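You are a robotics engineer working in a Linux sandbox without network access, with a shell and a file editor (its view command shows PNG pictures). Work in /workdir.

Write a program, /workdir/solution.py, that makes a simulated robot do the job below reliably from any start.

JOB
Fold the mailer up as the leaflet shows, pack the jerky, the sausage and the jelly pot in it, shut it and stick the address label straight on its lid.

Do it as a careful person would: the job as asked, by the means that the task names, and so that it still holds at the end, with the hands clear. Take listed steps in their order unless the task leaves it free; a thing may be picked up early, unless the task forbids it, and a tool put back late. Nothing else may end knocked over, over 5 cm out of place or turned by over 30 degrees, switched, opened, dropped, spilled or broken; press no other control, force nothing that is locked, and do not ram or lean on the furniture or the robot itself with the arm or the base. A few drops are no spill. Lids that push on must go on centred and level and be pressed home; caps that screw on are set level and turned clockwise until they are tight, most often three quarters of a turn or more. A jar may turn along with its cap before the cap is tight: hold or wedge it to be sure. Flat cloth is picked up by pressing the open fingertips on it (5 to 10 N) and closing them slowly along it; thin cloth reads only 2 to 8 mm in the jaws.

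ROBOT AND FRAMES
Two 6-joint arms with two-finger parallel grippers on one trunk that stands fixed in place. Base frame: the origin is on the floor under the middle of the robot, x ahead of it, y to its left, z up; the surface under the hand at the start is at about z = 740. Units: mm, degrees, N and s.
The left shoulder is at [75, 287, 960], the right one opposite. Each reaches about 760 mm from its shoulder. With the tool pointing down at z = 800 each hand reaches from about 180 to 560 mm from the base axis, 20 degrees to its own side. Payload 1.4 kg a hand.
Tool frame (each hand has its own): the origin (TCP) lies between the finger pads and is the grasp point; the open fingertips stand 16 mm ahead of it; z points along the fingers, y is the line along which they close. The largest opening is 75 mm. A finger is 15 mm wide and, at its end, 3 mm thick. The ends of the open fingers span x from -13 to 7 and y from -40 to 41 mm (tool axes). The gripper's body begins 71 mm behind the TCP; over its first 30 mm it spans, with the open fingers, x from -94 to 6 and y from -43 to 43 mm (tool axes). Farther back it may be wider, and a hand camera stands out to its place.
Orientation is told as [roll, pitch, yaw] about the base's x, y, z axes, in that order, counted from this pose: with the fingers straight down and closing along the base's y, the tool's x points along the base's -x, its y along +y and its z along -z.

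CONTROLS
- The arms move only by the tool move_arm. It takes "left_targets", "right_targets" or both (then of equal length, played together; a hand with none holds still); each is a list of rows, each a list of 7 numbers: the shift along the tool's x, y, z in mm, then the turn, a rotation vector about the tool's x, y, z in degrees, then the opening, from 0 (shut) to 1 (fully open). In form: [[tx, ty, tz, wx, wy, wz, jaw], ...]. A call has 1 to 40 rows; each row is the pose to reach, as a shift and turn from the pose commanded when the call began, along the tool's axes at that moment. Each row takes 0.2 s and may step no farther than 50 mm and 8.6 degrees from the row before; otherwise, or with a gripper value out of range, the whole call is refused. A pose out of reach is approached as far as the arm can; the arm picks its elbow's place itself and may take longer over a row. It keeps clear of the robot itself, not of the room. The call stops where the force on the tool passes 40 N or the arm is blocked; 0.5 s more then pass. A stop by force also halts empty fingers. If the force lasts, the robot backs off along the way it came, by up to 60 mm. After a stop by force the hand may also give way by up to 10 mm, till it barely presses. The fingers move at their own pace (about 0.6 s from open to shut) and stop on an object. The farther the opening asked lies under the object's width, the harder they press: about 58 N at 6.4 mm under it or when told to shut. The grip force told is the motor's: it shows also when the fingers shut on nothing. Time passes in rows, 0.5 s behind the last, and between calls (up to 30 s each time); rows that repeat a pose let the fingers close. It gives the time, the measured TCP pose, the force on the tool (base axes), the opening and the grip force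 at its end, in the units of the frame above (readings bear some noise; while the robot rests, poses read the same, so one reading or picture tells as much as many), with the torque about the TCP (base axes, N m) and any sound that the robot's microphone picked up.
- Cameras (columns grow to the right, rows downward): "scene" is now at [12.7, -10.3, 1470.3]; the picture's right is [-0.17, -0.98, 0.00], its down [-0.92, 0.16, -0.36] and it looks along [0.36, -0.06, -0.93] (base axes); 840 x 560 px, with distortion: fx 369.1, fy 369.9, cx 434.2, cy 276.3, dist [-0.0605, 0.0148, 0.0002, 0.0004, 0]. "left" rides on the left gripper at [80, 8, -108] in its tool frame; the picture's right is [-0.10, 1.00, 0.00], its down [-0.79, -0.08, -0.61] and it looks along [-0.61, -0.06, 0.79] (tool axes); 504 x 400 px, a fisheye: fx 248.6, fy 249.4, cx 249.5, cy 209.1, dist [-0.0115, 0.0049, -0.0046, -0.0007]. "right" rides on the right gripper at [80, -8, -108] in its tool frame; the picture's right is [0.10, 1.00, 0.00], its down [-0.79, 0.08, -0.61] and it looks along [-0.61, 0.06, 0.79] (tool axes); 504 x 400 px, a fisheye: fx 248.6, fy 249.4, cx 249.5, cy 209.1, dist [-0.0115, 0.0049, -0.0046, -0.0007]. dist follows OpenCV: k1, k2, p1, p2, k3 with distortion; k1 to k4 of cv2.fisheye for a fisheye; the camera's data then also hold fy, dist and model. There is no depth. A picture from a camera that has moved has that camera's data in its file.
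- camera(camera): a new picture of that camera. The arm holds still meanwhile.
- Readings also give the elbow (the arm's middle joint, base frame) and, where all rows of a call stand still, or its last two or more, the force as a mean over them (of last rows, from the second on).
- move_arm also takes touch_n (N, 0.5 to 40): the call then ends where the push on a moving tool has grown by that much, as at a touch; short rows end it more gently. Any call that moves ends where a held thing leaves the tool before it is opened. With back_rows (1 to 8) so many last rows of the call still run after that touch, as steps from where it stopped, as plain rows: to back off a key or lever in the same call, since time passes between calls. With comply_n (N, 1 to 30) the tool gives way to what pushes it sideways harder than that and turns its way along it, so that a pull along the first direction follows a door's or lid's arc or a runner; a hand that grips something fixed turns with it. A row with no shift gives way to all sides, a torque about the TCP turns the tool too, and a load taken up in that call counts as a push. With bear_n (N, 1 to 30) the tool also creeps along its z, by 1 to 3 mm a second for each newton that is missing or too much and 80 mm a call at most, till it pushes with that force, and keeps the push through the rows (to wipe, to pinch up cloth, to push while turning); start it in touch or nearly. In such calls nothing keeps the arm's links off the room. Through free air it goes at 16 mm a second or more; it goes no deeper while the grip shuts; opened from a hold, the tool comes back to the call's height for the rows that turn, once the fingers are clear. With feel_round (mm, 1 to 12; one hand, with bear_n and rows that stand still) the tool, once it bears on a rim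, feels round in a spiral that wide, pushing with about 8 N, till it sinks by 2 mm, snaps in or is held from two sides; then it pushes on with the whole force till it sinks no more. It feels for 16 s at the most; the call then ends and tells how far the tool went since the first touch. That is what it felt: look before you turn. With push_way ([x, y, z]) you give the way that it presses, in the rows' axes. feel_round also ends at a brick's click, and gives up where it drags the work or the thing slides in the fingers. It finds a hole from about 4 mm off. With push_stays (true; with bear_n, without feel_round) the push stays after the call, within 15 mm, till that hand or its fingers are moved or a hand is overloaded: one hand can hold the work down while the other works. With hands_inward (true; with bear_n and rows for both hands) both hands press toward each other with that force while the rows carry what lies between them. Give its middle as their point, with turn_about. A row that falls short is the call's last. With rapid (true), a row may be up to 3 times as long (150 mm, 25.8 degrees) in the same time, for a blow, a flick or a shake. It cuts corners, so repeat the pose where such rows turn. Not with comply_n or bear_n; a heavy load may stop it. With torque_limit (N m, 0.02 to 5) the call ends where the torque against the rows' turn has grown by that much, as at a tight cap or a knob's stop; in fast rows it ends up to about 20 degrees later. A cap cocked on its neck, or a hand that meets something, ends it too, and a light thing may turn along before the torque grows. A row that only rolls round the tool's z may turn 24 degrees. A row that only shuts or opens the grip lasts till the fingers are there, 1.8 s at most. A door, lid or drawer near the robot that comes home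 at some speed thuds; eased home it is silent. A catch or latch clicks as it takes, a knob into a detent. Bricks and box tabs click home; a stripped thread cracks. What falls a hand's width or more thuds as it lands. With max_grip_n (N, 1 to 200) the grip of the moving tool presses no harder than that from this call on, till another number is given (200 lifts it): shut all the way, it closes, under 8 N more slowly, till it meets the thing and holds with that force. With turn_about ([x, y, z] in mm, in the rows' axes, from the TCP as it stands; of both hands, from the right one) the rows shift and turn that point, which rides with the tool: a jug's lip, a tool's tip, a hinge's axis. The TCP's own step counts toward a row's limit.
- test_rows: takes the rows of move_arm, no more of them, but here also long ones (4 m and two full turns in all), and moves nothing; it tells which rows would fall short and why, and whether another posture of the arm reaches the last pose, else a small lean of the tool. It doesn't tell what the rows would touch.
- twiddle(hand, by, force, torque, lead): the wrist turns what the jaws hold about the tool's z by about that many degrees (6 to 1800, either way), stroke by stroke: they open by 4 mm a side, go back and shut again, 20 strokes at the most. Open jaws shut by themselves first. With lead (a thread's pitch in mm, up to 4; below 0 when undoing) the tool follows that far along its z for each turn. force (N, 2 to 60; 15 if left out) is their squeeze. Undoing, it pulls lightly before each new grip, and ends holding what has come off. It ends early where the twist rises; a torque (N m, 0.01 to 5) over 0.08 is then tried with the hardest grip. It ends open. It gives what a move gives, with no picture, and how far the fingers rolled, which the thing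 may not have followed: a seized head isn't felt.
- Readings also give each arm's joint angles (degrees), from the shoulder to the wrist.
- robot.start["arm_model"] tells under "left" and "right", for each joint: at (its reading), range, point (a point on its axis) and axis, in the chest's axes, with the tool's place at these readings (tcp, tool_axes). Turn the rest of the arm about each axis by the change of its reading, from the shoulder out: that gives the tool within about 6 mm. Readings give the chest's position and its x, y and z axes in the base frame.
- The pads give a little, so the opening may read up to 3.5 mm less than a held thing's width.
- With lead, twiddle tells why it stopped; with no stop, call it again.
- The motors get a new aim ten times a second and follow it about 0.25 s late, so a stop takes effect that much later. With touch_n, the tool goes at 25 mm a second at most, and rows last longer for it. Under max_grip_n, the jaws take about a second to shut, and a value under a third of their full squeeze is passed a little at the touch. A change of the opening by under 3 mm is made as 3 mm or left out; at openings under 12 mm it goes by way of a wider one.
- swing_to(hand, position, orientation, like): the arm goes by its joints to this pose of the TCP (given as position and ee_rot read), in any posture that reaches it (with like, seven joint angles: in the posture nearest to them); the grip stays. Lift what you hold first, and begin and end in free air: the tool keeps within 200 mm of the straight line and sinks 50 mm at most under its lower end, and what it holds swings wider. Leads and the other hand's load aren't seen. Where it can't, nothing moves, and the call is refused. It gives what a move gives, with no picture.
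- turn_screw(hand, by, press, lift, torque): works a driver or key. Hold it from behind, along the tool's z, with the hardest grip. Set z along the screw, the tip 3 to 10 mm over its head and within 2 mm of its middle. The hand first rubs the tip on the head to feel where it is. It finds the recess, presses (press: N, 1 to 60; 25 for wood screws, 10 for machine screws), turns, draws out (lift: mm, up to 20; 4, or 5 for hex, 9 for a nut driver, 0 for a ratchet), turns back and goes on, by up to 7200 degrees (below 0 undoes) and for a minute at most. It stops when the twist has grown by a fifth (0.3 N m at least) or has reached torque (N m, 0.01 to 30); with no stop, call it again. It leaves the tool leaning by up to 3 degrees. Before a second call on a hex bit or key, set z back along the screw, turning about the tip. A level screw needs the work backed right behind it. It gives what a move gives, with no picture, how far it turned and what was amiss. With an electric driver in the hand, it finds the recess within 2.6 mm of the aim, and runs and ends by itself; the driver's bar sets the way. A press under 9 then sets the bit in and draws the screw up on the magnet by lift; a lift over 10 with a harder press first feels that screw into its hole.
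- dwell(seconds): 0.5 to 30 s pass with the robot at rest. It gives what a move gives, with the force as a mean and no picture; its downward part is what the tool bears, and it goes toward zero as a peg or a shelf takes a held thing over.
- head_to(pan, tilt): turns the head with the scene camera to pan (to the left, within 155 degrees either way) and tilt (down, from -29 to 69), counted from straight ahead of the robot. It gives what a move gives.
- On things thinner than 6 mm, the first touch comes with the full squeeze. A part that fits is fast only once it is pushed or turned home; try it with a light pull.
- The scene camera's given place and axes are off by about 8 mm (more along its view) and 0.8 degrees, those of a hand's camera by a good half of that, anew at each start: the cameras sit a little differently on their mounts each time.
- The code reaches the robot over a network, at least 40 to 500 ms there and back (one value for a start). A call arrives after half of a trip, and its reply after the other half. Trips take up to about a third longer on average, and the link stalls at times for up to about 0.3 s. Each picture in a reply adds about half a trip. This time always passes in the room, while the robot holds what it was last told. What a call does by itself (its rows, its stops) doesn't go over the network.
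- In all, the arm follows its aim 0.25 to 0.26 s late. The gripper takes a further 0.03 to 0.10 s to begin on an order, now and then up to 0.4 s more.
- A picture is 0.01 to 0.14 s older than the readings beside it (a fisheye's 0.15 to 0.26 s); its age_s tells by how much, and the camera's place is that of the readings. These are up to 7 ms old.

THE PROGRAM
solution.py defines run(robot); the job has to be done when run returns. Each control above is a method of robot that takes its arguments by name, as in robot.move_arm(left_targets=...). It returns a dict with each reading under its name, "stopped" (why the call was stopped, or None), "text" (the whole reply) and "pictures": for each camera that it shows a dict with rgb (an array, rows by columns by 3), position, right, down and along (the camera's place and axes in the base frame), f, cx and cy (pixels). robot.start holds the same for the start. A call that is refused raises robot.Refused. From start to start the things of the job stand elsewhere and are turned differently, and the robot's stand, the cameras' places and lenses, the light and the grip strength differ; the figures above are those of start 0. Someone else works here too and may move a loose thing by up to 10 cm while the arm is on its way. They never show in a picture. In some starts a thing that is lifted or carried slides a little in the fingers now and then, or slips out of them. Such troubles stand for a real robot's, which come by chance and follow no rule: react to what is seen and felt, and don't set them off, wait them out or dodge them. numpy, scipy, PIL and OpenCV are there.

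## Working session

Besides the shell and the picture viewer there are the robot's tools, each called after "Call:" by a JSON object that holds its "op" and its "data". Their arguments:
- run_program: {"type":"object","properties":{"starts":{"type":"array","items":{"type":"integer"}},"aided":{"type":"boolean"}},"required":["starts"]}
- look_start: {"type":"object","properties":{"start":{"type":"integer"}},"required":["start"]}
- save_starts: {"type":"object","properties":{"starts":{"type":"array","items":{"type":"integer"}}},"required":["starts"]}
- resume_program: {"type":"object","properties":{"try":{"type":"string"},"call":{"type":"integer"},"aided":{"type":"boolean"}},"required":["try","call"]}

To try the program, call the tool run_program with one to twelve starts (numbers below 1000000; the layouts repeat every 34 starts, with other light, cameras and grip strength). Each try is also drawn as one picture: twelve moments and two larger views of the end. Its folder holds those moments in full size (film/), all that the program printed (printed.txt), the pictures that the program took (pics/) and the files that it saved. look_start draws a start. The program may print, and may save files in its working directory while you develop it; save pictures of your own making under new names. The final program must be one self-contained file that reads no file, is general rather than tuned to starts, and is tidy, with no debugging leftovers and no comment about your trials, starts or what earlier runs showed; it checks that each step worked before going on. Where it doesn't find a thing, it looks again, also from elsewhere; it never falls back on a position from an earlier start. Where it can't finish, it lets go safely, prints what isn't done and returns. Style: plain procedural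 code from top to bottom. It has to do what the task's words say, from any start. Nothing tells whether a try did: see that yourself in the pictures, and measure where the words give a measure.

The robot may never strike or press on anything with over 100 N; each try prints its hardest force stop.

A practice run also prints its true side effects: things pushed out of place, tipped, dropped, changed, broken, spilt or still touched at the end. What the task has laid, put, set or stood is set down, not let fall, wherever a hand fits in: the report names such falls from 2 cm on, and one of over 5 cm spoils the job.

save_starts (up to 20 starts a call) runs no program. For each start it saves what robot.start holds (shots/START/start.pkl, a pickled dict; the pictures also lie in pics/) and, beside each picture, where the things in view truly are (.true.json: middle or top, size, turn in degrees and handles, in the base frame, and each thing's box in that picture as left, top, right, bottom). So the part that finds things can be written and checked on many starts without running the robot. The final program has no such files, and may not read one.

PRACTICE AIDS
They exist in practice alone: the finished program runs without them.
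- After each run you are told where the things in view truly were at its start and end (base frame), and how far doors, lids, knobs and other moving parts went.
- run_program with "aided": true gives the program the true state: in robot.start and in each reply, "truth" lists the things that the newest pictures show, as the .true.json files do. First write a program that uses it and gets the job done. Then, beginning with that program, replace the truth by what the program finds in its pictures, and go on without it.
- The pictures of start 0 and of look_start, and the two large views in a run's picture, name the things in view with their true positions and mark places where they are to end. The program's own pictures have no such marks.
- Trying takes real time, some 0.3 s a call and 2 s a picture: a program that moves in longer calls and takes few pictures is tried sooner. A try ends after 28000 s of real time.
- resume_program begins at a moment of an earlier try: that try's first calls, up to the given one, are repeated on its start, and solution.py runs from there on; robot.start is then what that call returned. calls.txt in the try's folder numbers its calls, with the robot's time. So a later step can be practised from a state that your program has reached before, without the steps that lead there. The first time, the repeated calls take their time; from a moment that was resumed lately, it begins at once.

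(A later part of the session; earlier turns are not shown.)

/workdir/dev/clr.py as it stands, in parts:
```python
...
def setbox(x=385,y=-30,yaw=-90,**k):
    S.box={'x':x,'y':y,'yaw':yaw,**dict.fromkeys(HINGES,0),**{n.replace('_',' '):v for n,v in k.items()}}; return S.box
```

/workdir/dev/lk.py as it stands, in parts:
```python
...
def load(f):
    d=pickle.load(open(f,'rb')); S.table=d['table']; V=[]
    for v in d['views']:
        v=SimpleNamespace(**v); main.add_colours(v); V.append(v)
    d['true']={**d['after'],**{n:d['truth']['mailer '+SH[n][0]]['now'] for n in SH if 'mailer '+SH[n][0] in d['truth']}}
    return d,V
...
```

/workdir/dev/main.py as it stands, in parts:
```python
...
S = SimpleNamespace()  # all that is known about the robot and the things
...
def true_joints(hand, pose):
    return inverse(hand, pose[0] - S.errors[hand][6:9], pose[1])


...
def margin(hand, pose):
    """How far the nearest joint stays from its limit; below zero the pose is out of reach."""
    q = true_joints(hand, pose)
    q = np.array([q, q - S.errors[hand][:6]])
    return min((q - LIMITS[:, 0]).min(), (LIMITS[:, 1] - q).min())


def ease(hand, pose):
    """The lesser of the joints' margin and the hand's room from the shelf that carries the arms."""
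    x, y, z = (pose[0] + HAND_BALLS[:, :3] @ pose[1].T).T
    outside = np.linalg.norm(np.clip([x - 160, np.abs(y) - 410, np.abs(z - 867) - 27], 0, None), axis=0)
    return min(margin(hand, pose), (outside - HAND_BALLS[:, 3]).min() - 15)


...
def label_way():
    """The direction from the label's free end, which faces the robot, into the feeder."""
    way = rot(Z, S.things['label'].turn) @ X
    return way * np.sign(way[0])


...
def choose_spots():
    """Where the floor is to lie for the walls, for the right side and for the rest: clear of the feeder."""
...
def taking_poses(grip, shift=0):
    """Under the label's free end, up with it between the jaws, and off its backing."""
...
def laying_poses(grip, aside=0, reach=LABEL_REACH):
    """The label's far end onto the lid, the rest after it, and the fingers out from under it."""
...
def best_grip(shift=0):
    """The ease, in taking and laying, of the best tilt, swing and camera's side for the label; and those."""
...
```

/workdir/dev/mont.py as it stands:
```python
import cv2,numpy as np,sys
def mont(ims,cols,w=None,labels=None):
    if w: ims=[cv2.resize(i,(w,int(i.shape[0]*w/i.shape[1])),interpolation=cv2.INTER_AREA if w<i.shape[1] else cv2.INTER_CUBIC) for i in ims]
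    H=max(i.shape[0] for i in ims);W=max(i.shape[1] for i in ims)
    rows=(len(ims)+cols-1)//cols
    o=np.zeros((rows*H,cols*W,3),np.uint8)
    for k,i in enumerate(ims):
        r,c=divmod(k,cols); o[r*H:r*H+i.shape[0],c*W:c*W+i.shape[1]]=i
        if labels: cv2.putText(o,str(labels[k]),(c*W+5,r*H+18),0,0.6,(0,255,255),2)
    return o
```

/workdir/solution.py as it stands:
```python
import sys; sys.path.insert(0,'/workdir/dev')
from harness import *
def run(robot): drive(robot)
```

```bash
cd /workdir; python dev/lk.py 083 606,592 t 150
```

```text
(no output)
```

View /workdir/dev/a.png

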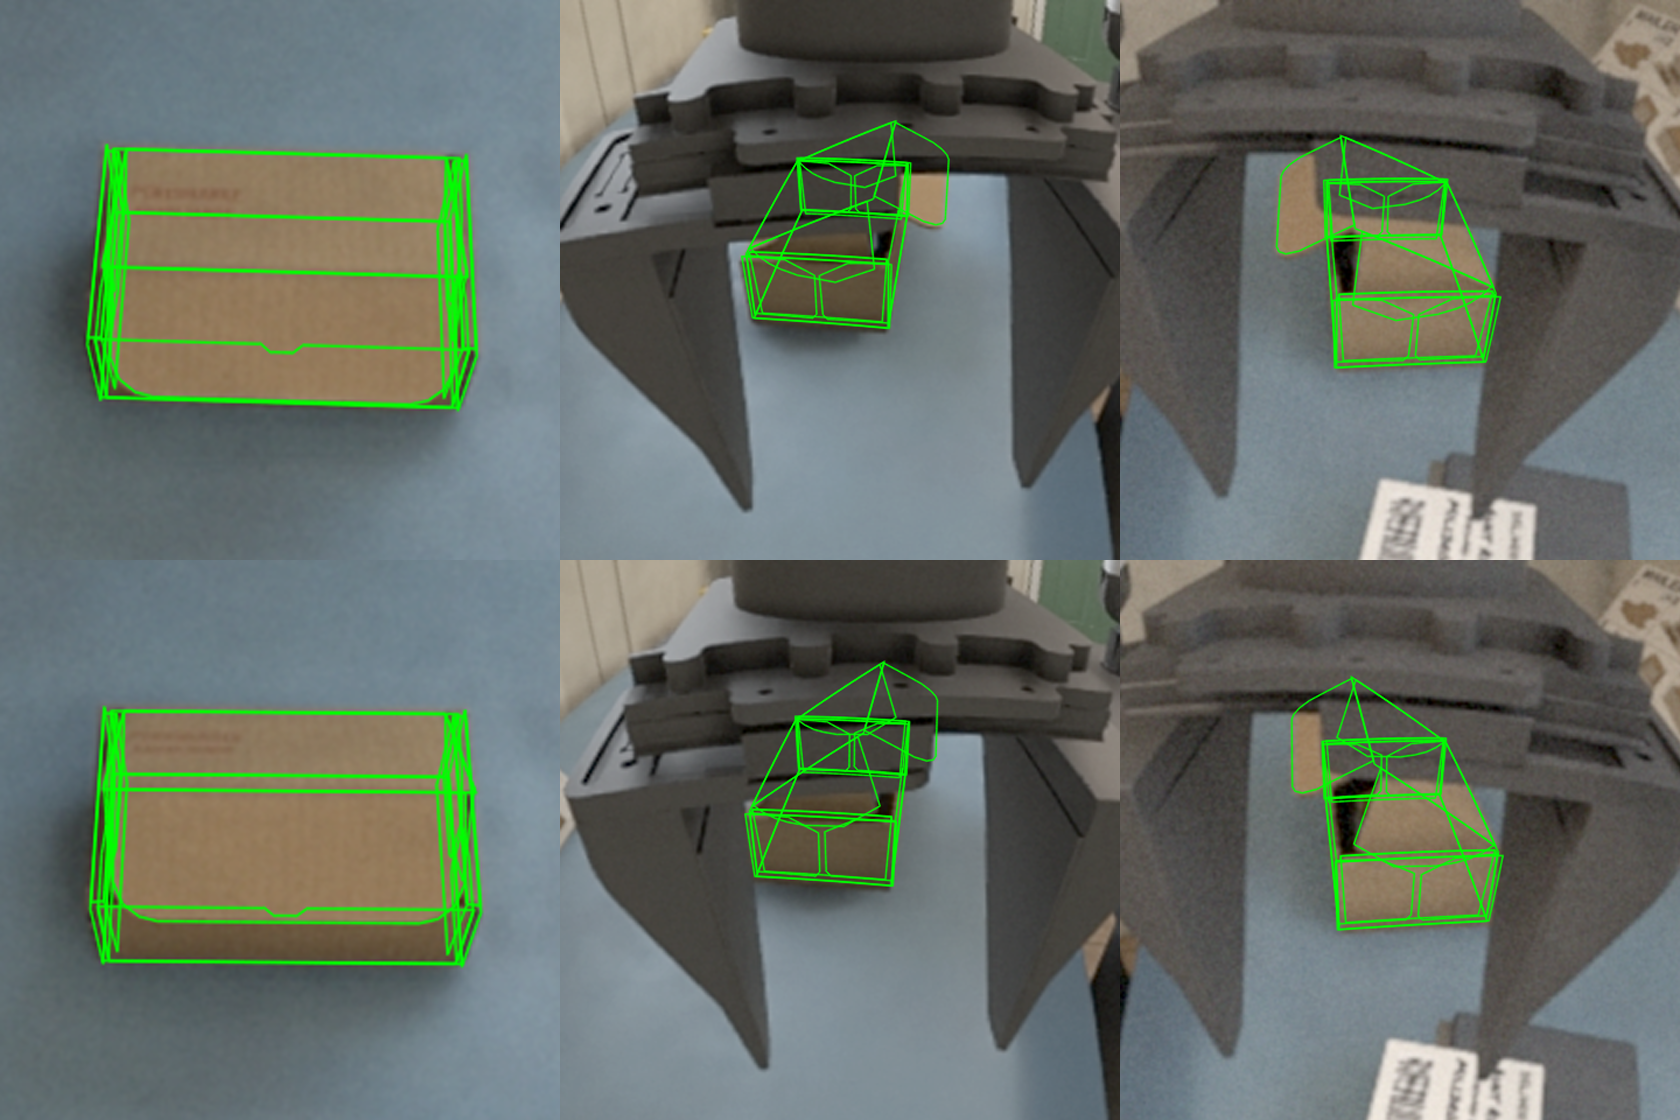

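```bash
cd /workdir; cat runs/073*/solution.py | head -60; cat runs/073*/printed.txt | cut -c1-200 | head -40; echo ----; cat runs/074*/solution.py | head -70; cat runs/074*/printed.txt | cut -c1-200 | head -40
```

```text
import sys; sys.path.insert(0,'/workdir/dev')
from act import *
def run(robot):
    init(robot); S['tolerant']=1
    cam('scene'); setM(); h='right'
    take_label()
checkpoint 737.1_1697_903.pkl 737.1_1697_903.pkl
[744] under [[387.0, -324.0, 815.0], [60.0, 84.0, 0.0], -109.0, 0, [814.0, 816.0]] [426.0, -338.0, 777.0] [ 372.4 -320.6  812.4] [ 2.4 -1.2 -1. ] 45.2
[746] lifted [[389.0, -325.0, 823.0], [60.0, 84.0, 0.0], -109.0, 0, [815.0, 831.0]] [426.0, -338.0, 777.0] [ 373.  -319.1  836.6] [ 1.  -0.8 -0.8] 45.2
[749] pinched [[391.0, -326.0, 825.0], [60.0, 84.0, 0.0], -110.0, 1, [815.0, 835.0]] [426.0, -338.0, 777.0] [ 362.  -314.2  825. ] [ 0.9 -0.6 -0.1] 0.3
[751] peel [[396.0, -327.0, 840.0], [60.0, 84.0, 0.0], -110.0, 36, [815.0, 865.0]] [426.0, -338.0, 777.0] [ 371.8 -317.9  855.4] [ 1.1 -0.6 -0.5] 0.3
[754] off [[394.0, -328.0, 888.0], [60.0, 84.0, 0.0], -110.0, 49, [857.0, 919.0]] [426.0, -338.0, 777.0] [ 375.  -319.8  909.4] [ 0.2 -0.2  0.2] 0.3
----
import sys; sys.path.insert(0,'/workdir/dev')
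from act import *
def run(robot):
    init(robot); S['tolerant']=1
    cam('scene'); setM(); h='right'
    stick_label()
checkpoint 754.2_1698_969.pkl 754.5_1698_968.pkl
[758] over [[397.0, -52.0, 847.0], [60.0, 84.0, 0.0], -89.0, 45, [818.0, 876.0]] [426.0, -338.0, 777.0] [377.  -54.6 869.2] [ 1.2 -0.3 -0.3] 0.3
[760] touch [[400.0, -52.0, 838.0], [60.0, 84.0, 0.0], -89.0, 39, [811.0, 864.0]] None [376.6 -53.4 857.5] [ 1.9 -0.1 -0.6] 0.3
[763] laid [[395.0, -53.0, 819.0], [60.0, 84.0, 0.0], -90.0, 0, [811.0, 827.0]] None [363.9 -53.6 820.6] [ 0.4 -0.2  0.3] 0.3
[771] held [[394.0, -53.0, 818.0], [60.0, 84.0, 0.0], -90.0, 0, [810.0, 826.0]] None [363.6 -53.7 820.3] [ 0.4 -0.1  0.2] 0.3
[773] opened [[393.0, -53.0, 815.0], [60.0, 84.0, 0.0], -90.0, 1, [810.0, 821.0]] None [364.4 -55.7 822.7] [ 1.5 -0.3 -0.7] 16.5
[776] pulled [[392.0, -53.0, 811.0], [60.0, 84.0, 0.0], -90.0, 1, [809.0, 812.0]] None [343.7 -54.5 823.7] [ 0.  -0.3  0.3] 16.5
[778] away [[392.0, -53.0, 811.0], [60.0, 84.0, 0.0], -90.0, 1, [809.0, 812.0]] None [316.3 -56.9 895.4] [ 0.4 -0.2 -0.6] 16.5
[789] end [[392.0, -53.0, 810.0], [60.0, 84.0, 0.0], -90.0, 2, [808.0, 812.0]] [426.0, -338.0, 777.0] [ 301.  -399.7  985. ] [ 0.1 -0.  -0.7] 16.5
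```

```bash
cd /workdir; cat dev/t21.py; cat dev/clr.py | head -70; ls dev; cat dev/build.py
```

```text
import sys; sys.path.insert(0,'/workdir/dev')
from main import *
import pickle
S.errors={'scene':np.zeros(6),'left':np.zeros(15),'right':np.zeros(15)}
def axes(way,t,lean,cs):
    R=tilted(way,t,cs*np.cross(Z,way)); return rot(R[:,1]*np.sign(R[2,1]),lean)@R
for x in(400,440):
  for y in(-30,44):
    for cs in(1,-1):
        print(x,y,cs,[round(min(ease('right',tip(vec(x+yy,y-25,809+z),axes(X,tt,lean,cs))) for yy,z,tt in((-10,80,50),(-25,7,60),(-50,7,60),(-50,60,50)))) for lean in range(-60,61,15)])
for s,d in pickle.load(open('layouts.pkl','rb')).items():
    vars(S).update(d); choose_spots(); way=label_way(); x,y,_=S.spots['rest']; x=440; o=[]
    for nudge in(0,40):
     res=[]; e=S.things['label'].place+75*Z-42*way+nudge*X
     for t in(45,40,35,30):
      for lean in(0,15,-15,30,-30,45,-45,60,-60):
        for cs in(1,-1):
            R=axes(way,t,lean,cs); sg=np.sign(R[2,1])
            g=min(ease('right',tip(e+way*u+Z*z,R,45,y=-sg*22)) for u,z in((-12,-12),(13,-20),(13,6),(30,95),(-12,40)))
            p=min(ease('right',tip(vec(x+yy,y-25,809+z),axes(X,tt,lean,cs))) for yy,z,tt in((-10,80,50),(-25,7,60),(-50,7,60),(-50,60,50)))
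            res.append((min(g,p,10)*3-(45-t)-.3*abs(lean),t,lean,cs,round(g),round(p)))
     res.sort(reverse=True); o.append(res[0][1:])
     if min(res[0][-2:])>=8: break
    print(s,(e[:2]-(nudge,0)).round(),round(np.degrees(np.arctan2(way[1],way[0]))),o)
import sys; sys.path.insert(0,'/workdir/dev')
from main import *
import main
from scipy.spatial import cKDTree
np.set_printoptions(precision=1,suppress=True,linewidth=200)
S.errors={'scene':np.zeros(6),'left':np.zeros(15),'right':np.zeros(15)}
def fill(outline,c=3):
    o=np.array(outline,np.float32); g=np.mgrid[o[:,0].min():o[:,0].max()+.1:c,o[:,1].min():o[:,1].max()+.1:c].reshape(2,-1).T
    g=g[[cv2.pointPolygonTest(o,tuple(map(float,p)),False)>=0 for p in g]]
    return np.vstack([np.c_[g,np.full(len(g),1.5)],closed_line([(x,y,1.5) for x,y in outline],c)])
FACE={n:fill(p[3]) for n,p in PANELS.items()}
def frames(box):
    F={'floor':(rot(Z,box['yaw']),vec(box['x'],box['y'],TABLE_Z))}
    for name in HINGES:
        parent,hinge,(dx,dy),_=PANELS[name]; (R,p),fold,hinge=F[parent],rot((dy,-dx,0),box[name]),vec(*hinge,1.5)
        F[name]=R@fold,p+R@(hinge-fold@hinge)
    return F
class Card:
    def __init__(s,box,skip=()):
        F=frames(box); N=[n for n in F if n not in skip]; s.P=np.vstack([FACE[n]@F[n][0].T+F[n][1] for n in N]); s.n=np.concatenate([[n]*len(FACE[n]) for n in N]); s.t=cKDTree(s.P)
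    def clear(s,pose,dmin=14):
        H=hand_points(pose[2] or 0); H=H[16-H[:,2]>=dmin]; W=pose[0]+H@pose[1].T; d,i=s.t.query(W,distance_upper_bound=40); d=np.minimum(d-1.5,38); dt=W[:,2]-TABLE_Z
        k=np.argmin(np.minimum(d,dt)); return min(d[k],dt[k]),('table' if dt[k]<d[k] else s.n[min(i[k],len(s.n)-1)]),H[k].round()
_c={}
def hand_points(gap):
    gap=round(gap/4)*4
    if gap in _c: return _c[gap]
    P=[]
    for d in np.r_[0:40:4,40:88:6]:
        x0=np.interp(d,[0,20,40,60,76,87],[-6,-21,-38,-55,-94,-94]); x1=7+3*min(d/60,1); t=np.interp(d,[0,30,87],[3,8,30])
        for s in(1,-1):
            for x in np.linspace(x0,x1,int((x1-x0)/5)+2): P.append((x,s*(gap/2+t*np.interp(x,[x0,x0*.5,7],[.6,1,1])),16-d)); P.append((x,s*gap/2,16-d))
    for z in(-71,-85,-101):
        for x in np.arange(-94,7,10):
            for y in np.arange(-60,61,10):
                if z==-71 or abs(y)==60 or x in(-94,6): P.append((x,y,z))
    for z in range(-105,-230,-12):
        for a in range(0,360,24): P.append((-44+33*cos_sin(a)[0],33*cos_sin(a)[1],z))
    for x in range(10,75,8): P.append((x,0,-105))
    for a in(-1,0,1):
        for b in(-1,0,1):
            for c in(-1,0,1): P.append((90+17*a,18*b,-118+17*c))
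    _c[gap]=np.array(P,float); return _c[gap]
def setbox(x=385,y=-30,yaw=-90,**k):
    S.box={'x':x,'y':y,'yaw':yaw,**dict.fromkeys(HINGES,0),**{n.replace('_',' '):v for n,v in k.items()}}; return S.box
__pycache__
a.png
act.py
avg.png
b.png
build.py
cal17.pkl
cal22.pkl
cal4.pkl
ck
ck2
clr.py
flat.py
geo.py
harness.py
kin.py
lay.py
layouts.pkl
lib.py
lk.py
log.sh
m0.png
m12.png
m24.png
main.py
mont.py
peel.py
rect.py
t1.py
t10.py
t11.py
t12.py
t13.py
t14.py
t15.py
t16.py
t17.py
t18.py
t19.py
t2.py
t20.py
t21.py
t22.py
t23.py
t3.py
t4.py
t5.py
t6.py
t7.py
t8.py
t9.py
v.py
import glob
open('/workdir/dev/main.py','w').write(''.join(open(f).read() for f in sorted(glob.glob('/workdir/src/*.py'))).rstrip()+'\n')
```

```bash
cd /workdir; grep -n "def take_label" -B8 -A75 dev/act.py | cut -c1-220; python dev/v.py 083 -n 7 -w 520 -k 4
```

```text
232-    mv(h,[V(32,114,0,None,3.5)],step=10); lst('32')
233-    mv(h,[V(20,110,0,None,3.5)],step=10); lst('20'); cam('scene')
234-    mv(h,[V(18,100,25,50,3.5,1),V(16,100,12,72,3.5,1)],step=10); lst('opened')
235-    mv(h,[V(0,90,12,72,4,1),V(0,90,12,72,10,1)],step=8); lst('shut'); dwell(10)
236-    mv(h,[V(0,90,12,72,0,1,10),V(0,90,12,72,0,1,100)],step=20); cam('scene'); lst('released'); dwell(20); lst('later')
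237-def lab(tag):
238-    T={t['name']:t for t in S['r'].get('truth') or []}; r=S['r']
239-    print(f"[{r['time']:.0f}]",tag,[T['address label'][k] for k in('centre','size','yaw','tilt','foot_top_z')] if 'address label' in T else None,T.get('label feeder',{}).get('centre'),mtipw('right'),felt('right'),r['
240:def take_label(tl=45,h='right'):
241-    l=S['truth']['address label']; d=rot(Z,l['yaw']-90)@X; e=A(*l['centre'])+d*42; t=np.cross(Z,d)
242-    R=best(h,[tilted(-d,tl,t),tilted(-d,tl,-t)],[e]); sg=np.sign(R[2,1])
243-    L=lambda u,z,g:tip(e-d*u+Z*z,R,g/75,y=-sg*g/2)
244-    go(h,L(-40,40,45)); mv(h,[L(-15,-12,45),L(13,-20,45)],step=10); lab('under'); cam(h)
245-    mv(h,[L(13,-10,45),L(11,-2,45),L(13,6,45)],step=4); lab('lifted'); cam(h)
246-    mv(h,[L(13,6,g) for g in(35,25,15,5,0,0,0)]); lab('pinched'); cam(h)
247-    mv(h,[L(18,20,0),L(26,40,0)],step=5); lab('peel'); cam(h)
248-    mv(h,[L(30,65,0),L(30,95,0)],step=5); lab('off'); cam(h); cam('scene')
249-def stick_label(h='right',o='left'):
250-    Rt=lambda t:tilted(Mv(0,1,0),t,Mv(1,0,0)); far=A(25,42,69); L=68; sg=np.sign(Rt(45)[2,1])
251-    def T(y,z,t,g=0): return tip(M(25,y,69+z),Rt(t),g/75,y=-sg*g/2)
252-    t=50; c,s=cs(t)
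253-    go(h,T(42-L*s,L*c+40,t),high=900); mv(h,T(42-L*s,L*c+12,t),step=10); cam(h); lab('over')
254-    mv(h,T(42-L*s,L*c,t),step=4); cam(h); lab('touch')
255-    mv(h,[T(42-L*.88,30,55),T(42-L*.95,16,58),T(42-L*.98,7,60)],step=4); cam(h); lab('laid')
256-    Rp=tilted(unit(Mv(1,-.3,0)),35,Mv(-1,0,0)); P=lambda x,y,z,f=0:lean(o,tip(M(x,y,69+z),Rp,0),-f*Z)
257-    go(o,P(20,15,60)); mv(o,[P(25,15,8),P(25,15,0,6)],step=10); cam(h); lab('held')
258-    mv(h,[T(42-L*.98,7,60,g) for g in(8,16)]); cam(h); lab('opened')
259-    mv(h,[T(42-L-8,7,60,16),T(42-L-22,7,60,16)],step=3); cam(h); lab('pulled')
260-    mv(h,[T(42-L-50,15,60,16),T(42-L-50,80,45,16)],step=15); cam(h); lab('away')
261-    mv(o,[P(25,15,5),P(25,15,60)],step=15); park(h); park(o); cam('scene'); lab('end')
/workdir/runs/083_start4 638r 649s 650l 651r 663s 664l 665r 670s 671l 672s 674r 680s 681l 682r
```

View /workdir/dev/a.png

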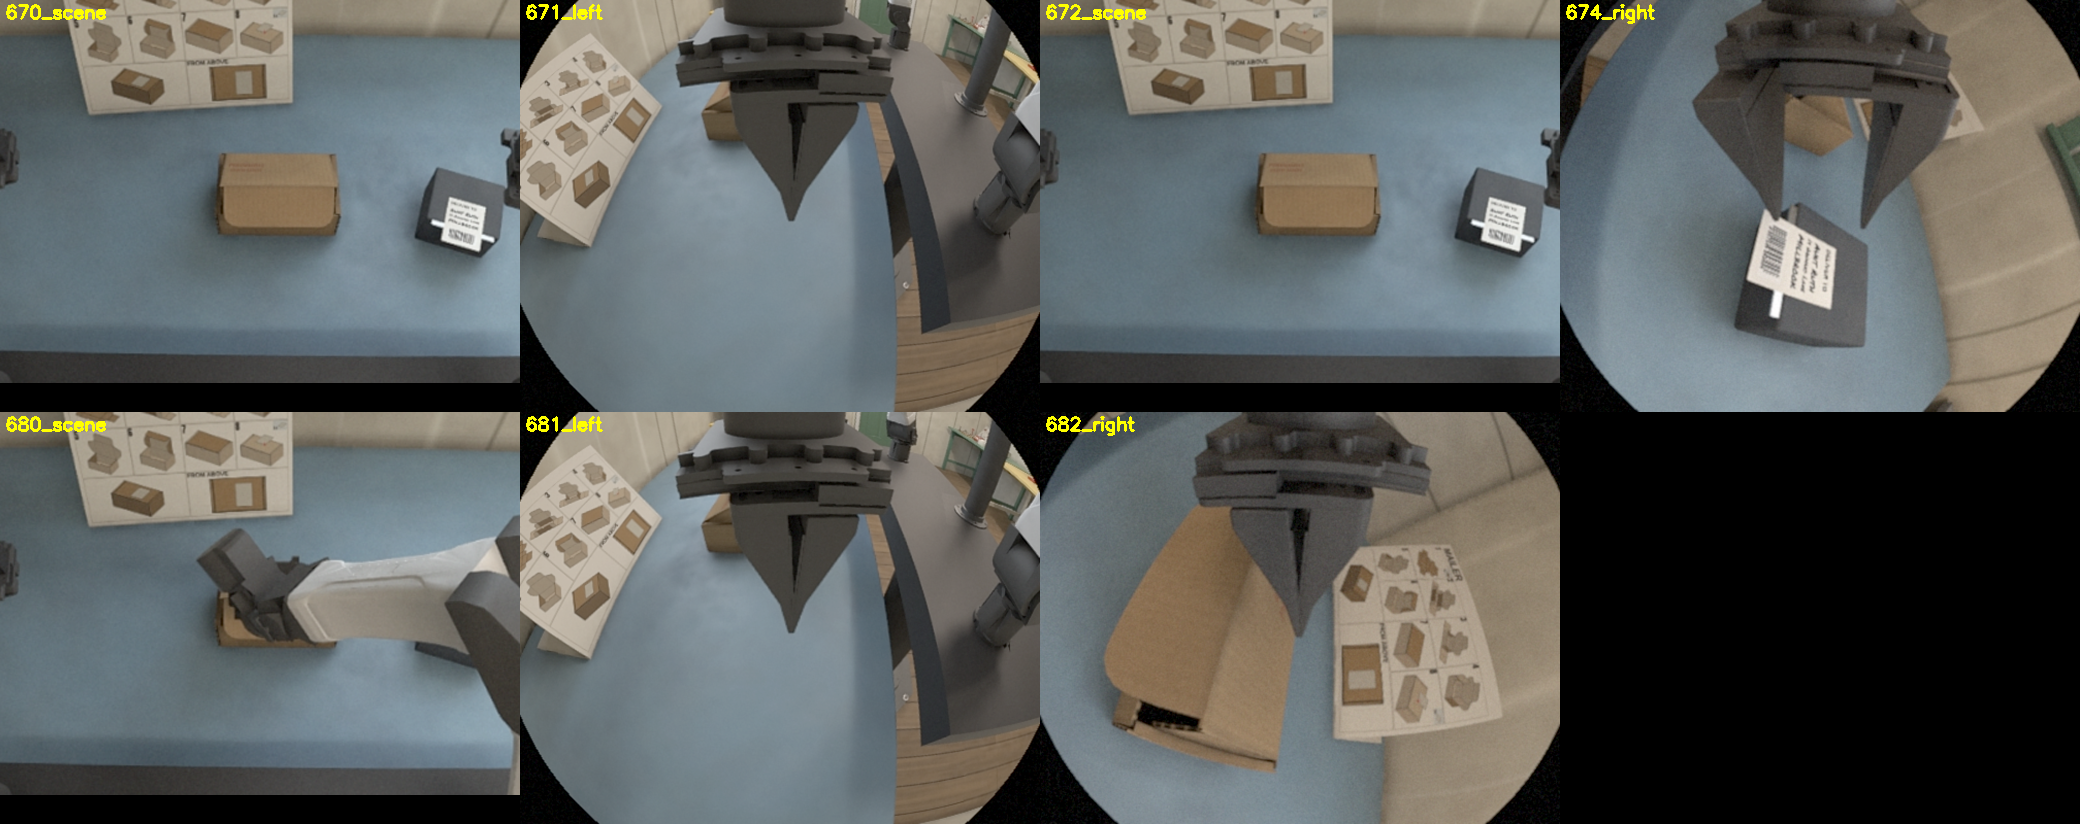

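```bash
cd /workdir/dev; cat > t24.py <<'E'
import sys; sys.path.insert(0,'/workdir/dev')
from clr import *
import pickle
L=pickle.load(open('layouts.pkl','rb'))
for s,d in L.items():
    vars(S).update(d); choose_spots(); x,y,_=S.spots['rest']; setbox(460,y)
    room,grip=best_grip(); way=label_way(); e=S.things['label'].place-42*way
    t=''
    if room<6:
        O=[]
        for g in((t,sw,c) for t in(50,45,40,35,30,25) for sw in range(-90,91,15) for c in(1,-1)):
            a=min(ease('right',p) for p in taking_poses(g)); b=min(ease('right',p) for p in laying_poses(g))
            O.append((round(min(a,b)),g,round(a),round(b)))
        O.sort(reverse=True); t=O[:4]
        P=taking_poses(grip); k=np.argmin([ease('right',p) for p in P]); t=(t,k,true_joints('right',P[k]).round(),round(margin('right',P[k])))
    print(s,'front',round(S.table.front),'y',round(y),e[:2].round(),round(np.degrees(np.arctan2(way[1],way[0]))),round(room),grip,t)
E
python t24.py
```

```text
0 front 140 y -30 [ 170. -461.] 17 2 (45, 30, 1) ([(6, (30, 30, 1), 6, 10), (6, (25, 30, 1), 6, 10), (5, (35, 30, 1), 5, 10), (4, (40, 30, 1), 4, 10)], np.int64(10), array([-74.,  29., 106.,  86.,  53., -28.]), 2)
1 front 220 y -30 [ 435. -479.] 7 12 (45, -30, -1) 
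2 front 195 y -30 [ 347. -392.] -15 12 (45, -15, -1) 
3 front 190 y -30 [ 325. -444.] -31 12 (45, -15, -1) 
4 front 200 y -11 [ 346. -310.] -19 12 (45, 0, -1) 
5 front 235 y -30 [ 344. -368.] -29 12 (45, 0, -1) 
6 front 280 y -30 [ 486. -353.] -30 12 (45, 0, -1) 
7 front 205 y -30 [ 298. -480.] 12 10 (45, 30, 1) 
8 front 245 y -30 [ 358. -471.] 29 4 (45, 15, 1) ([(4, (50, 15, 1), 23, 4), (4, (45, 15, 1), 23, 4), (4, (40, 15, 1), 21, 4), (4, (35, 15, 1), 19, 4)], np.int64(10), array([-48.,  34.,  89.,  65.,  44.,   4.]), 23)
9 front 195 y 44 [ 453. -253.] -21 12 (45, 0, -1) 
10 front 195 y 44 [ 218. -339.] 36 3 (35, 30, 1) ([(4, (35, 45, 1), 4, 6), (4, (30, 45, 1), 4, 6), (4, (25, 45, 1), 4, 6), (3, (35, 30, 1), 5, 3)], np.int64(2), array([-41.,  29., 129.,  49.,  53.,  -6.]), 39)
11 front 220 y -30 [ 416. -334.] -22 12 (45, 0, -1) 
12 front 265 y -30 [ 528. -332.] -38 12 (45, 0, -1) 
13 front 210 y -30 [ 255. -356.] -12 8 (35, -30, -1) 
14 front 200 y -30 [ 316. -358.] 2 10 (45, 30, 1) 
15 front 230 y -30 [ 390. -361.] -24 12 (45, 0, -1) 
16 front 320 y -30 [ 510. -478.] 10 12 (45, -30, -1) 
17 front 275 y 3 [ 561. -236.] -36 12 (45, 0, -1) 
18 front 200 y -30 [ 347. -446.] -37 12 (45, 0, -1) 
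19 front 185 y -30 [ 411. -516.] 24 4 (45, 15, 1) ([(4, (50, 15, 1), 22, 4), (4, (45, 15, 1), 20, 4), (4, (40, 15, 1), 17, 4), (4, (35, 15, 1), 14, 4)], np.int64(10), array([-47.,  46.,  68.,  68.,  43.,  12.]), 20)
20 front 225 y -30 [ 478. -413.] 5 12 (45, 0, -1) 
21 front 210 y -30 [ 407. -420.] 1 12 (45, 0, -1) 
22 front 280 y -30 [ 398. -422.] -2 12 (45, 0, -1) 
23 front 275 y -30 [ 470. -345.] -15 12 (45, 0, -1) 
24 front 200 y -30 [ 277. -488.] 4 10 (45, 30, 1) 
25 front 230 y -30 [ 344. -570.] 29 -2 (45, 15, 1) ([(-2, (45, 15, 1), -2, 4), (-2, (40, 15, 1), -2, 4), (-2, (35, 15, 1), -2, 4), (-3, (50, 15, 1), -3, 4)], np.int64(10), array([-57.,  55.,  53.,  90.,  46.,  -9.]), -2)
26 front 235 y -30 [ 467. -353.] -2 12 (45, 0, -1) 
27 front 230 y -30 [ 464. -347.] -10 12 (45, 0, -1) 
28 front 205 y -30 [ 444. -471.] 14 10 (45, 30, 1) 
29 front 230 y 32 [ 517. -298.] 16 12 (45, 0, -1) 
30 front 195 y -30 [ 200. -347.] -12 -23 (45, 45, 1) ([(-2, (30, 75, 1), -2, 10), (-2, (25, 75, 1), -2, 10), (-6, (35, 75, 1), -6, 10), (-8, (25, 60, 1), -8, 12)], np.int64(0), array([-78.,  17., 142.,  63.,  42., -15.]), 25)
31 front 315 y 26 [ 384. -267.] -27 12 (45, 0, -1) 
32 front 245 y -30 [ 494. -417.] 10 12 (45, -15, -1) 
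33 front 200 y -30 [ 396. -327.] -27 12 (45, 0, -1) 
```

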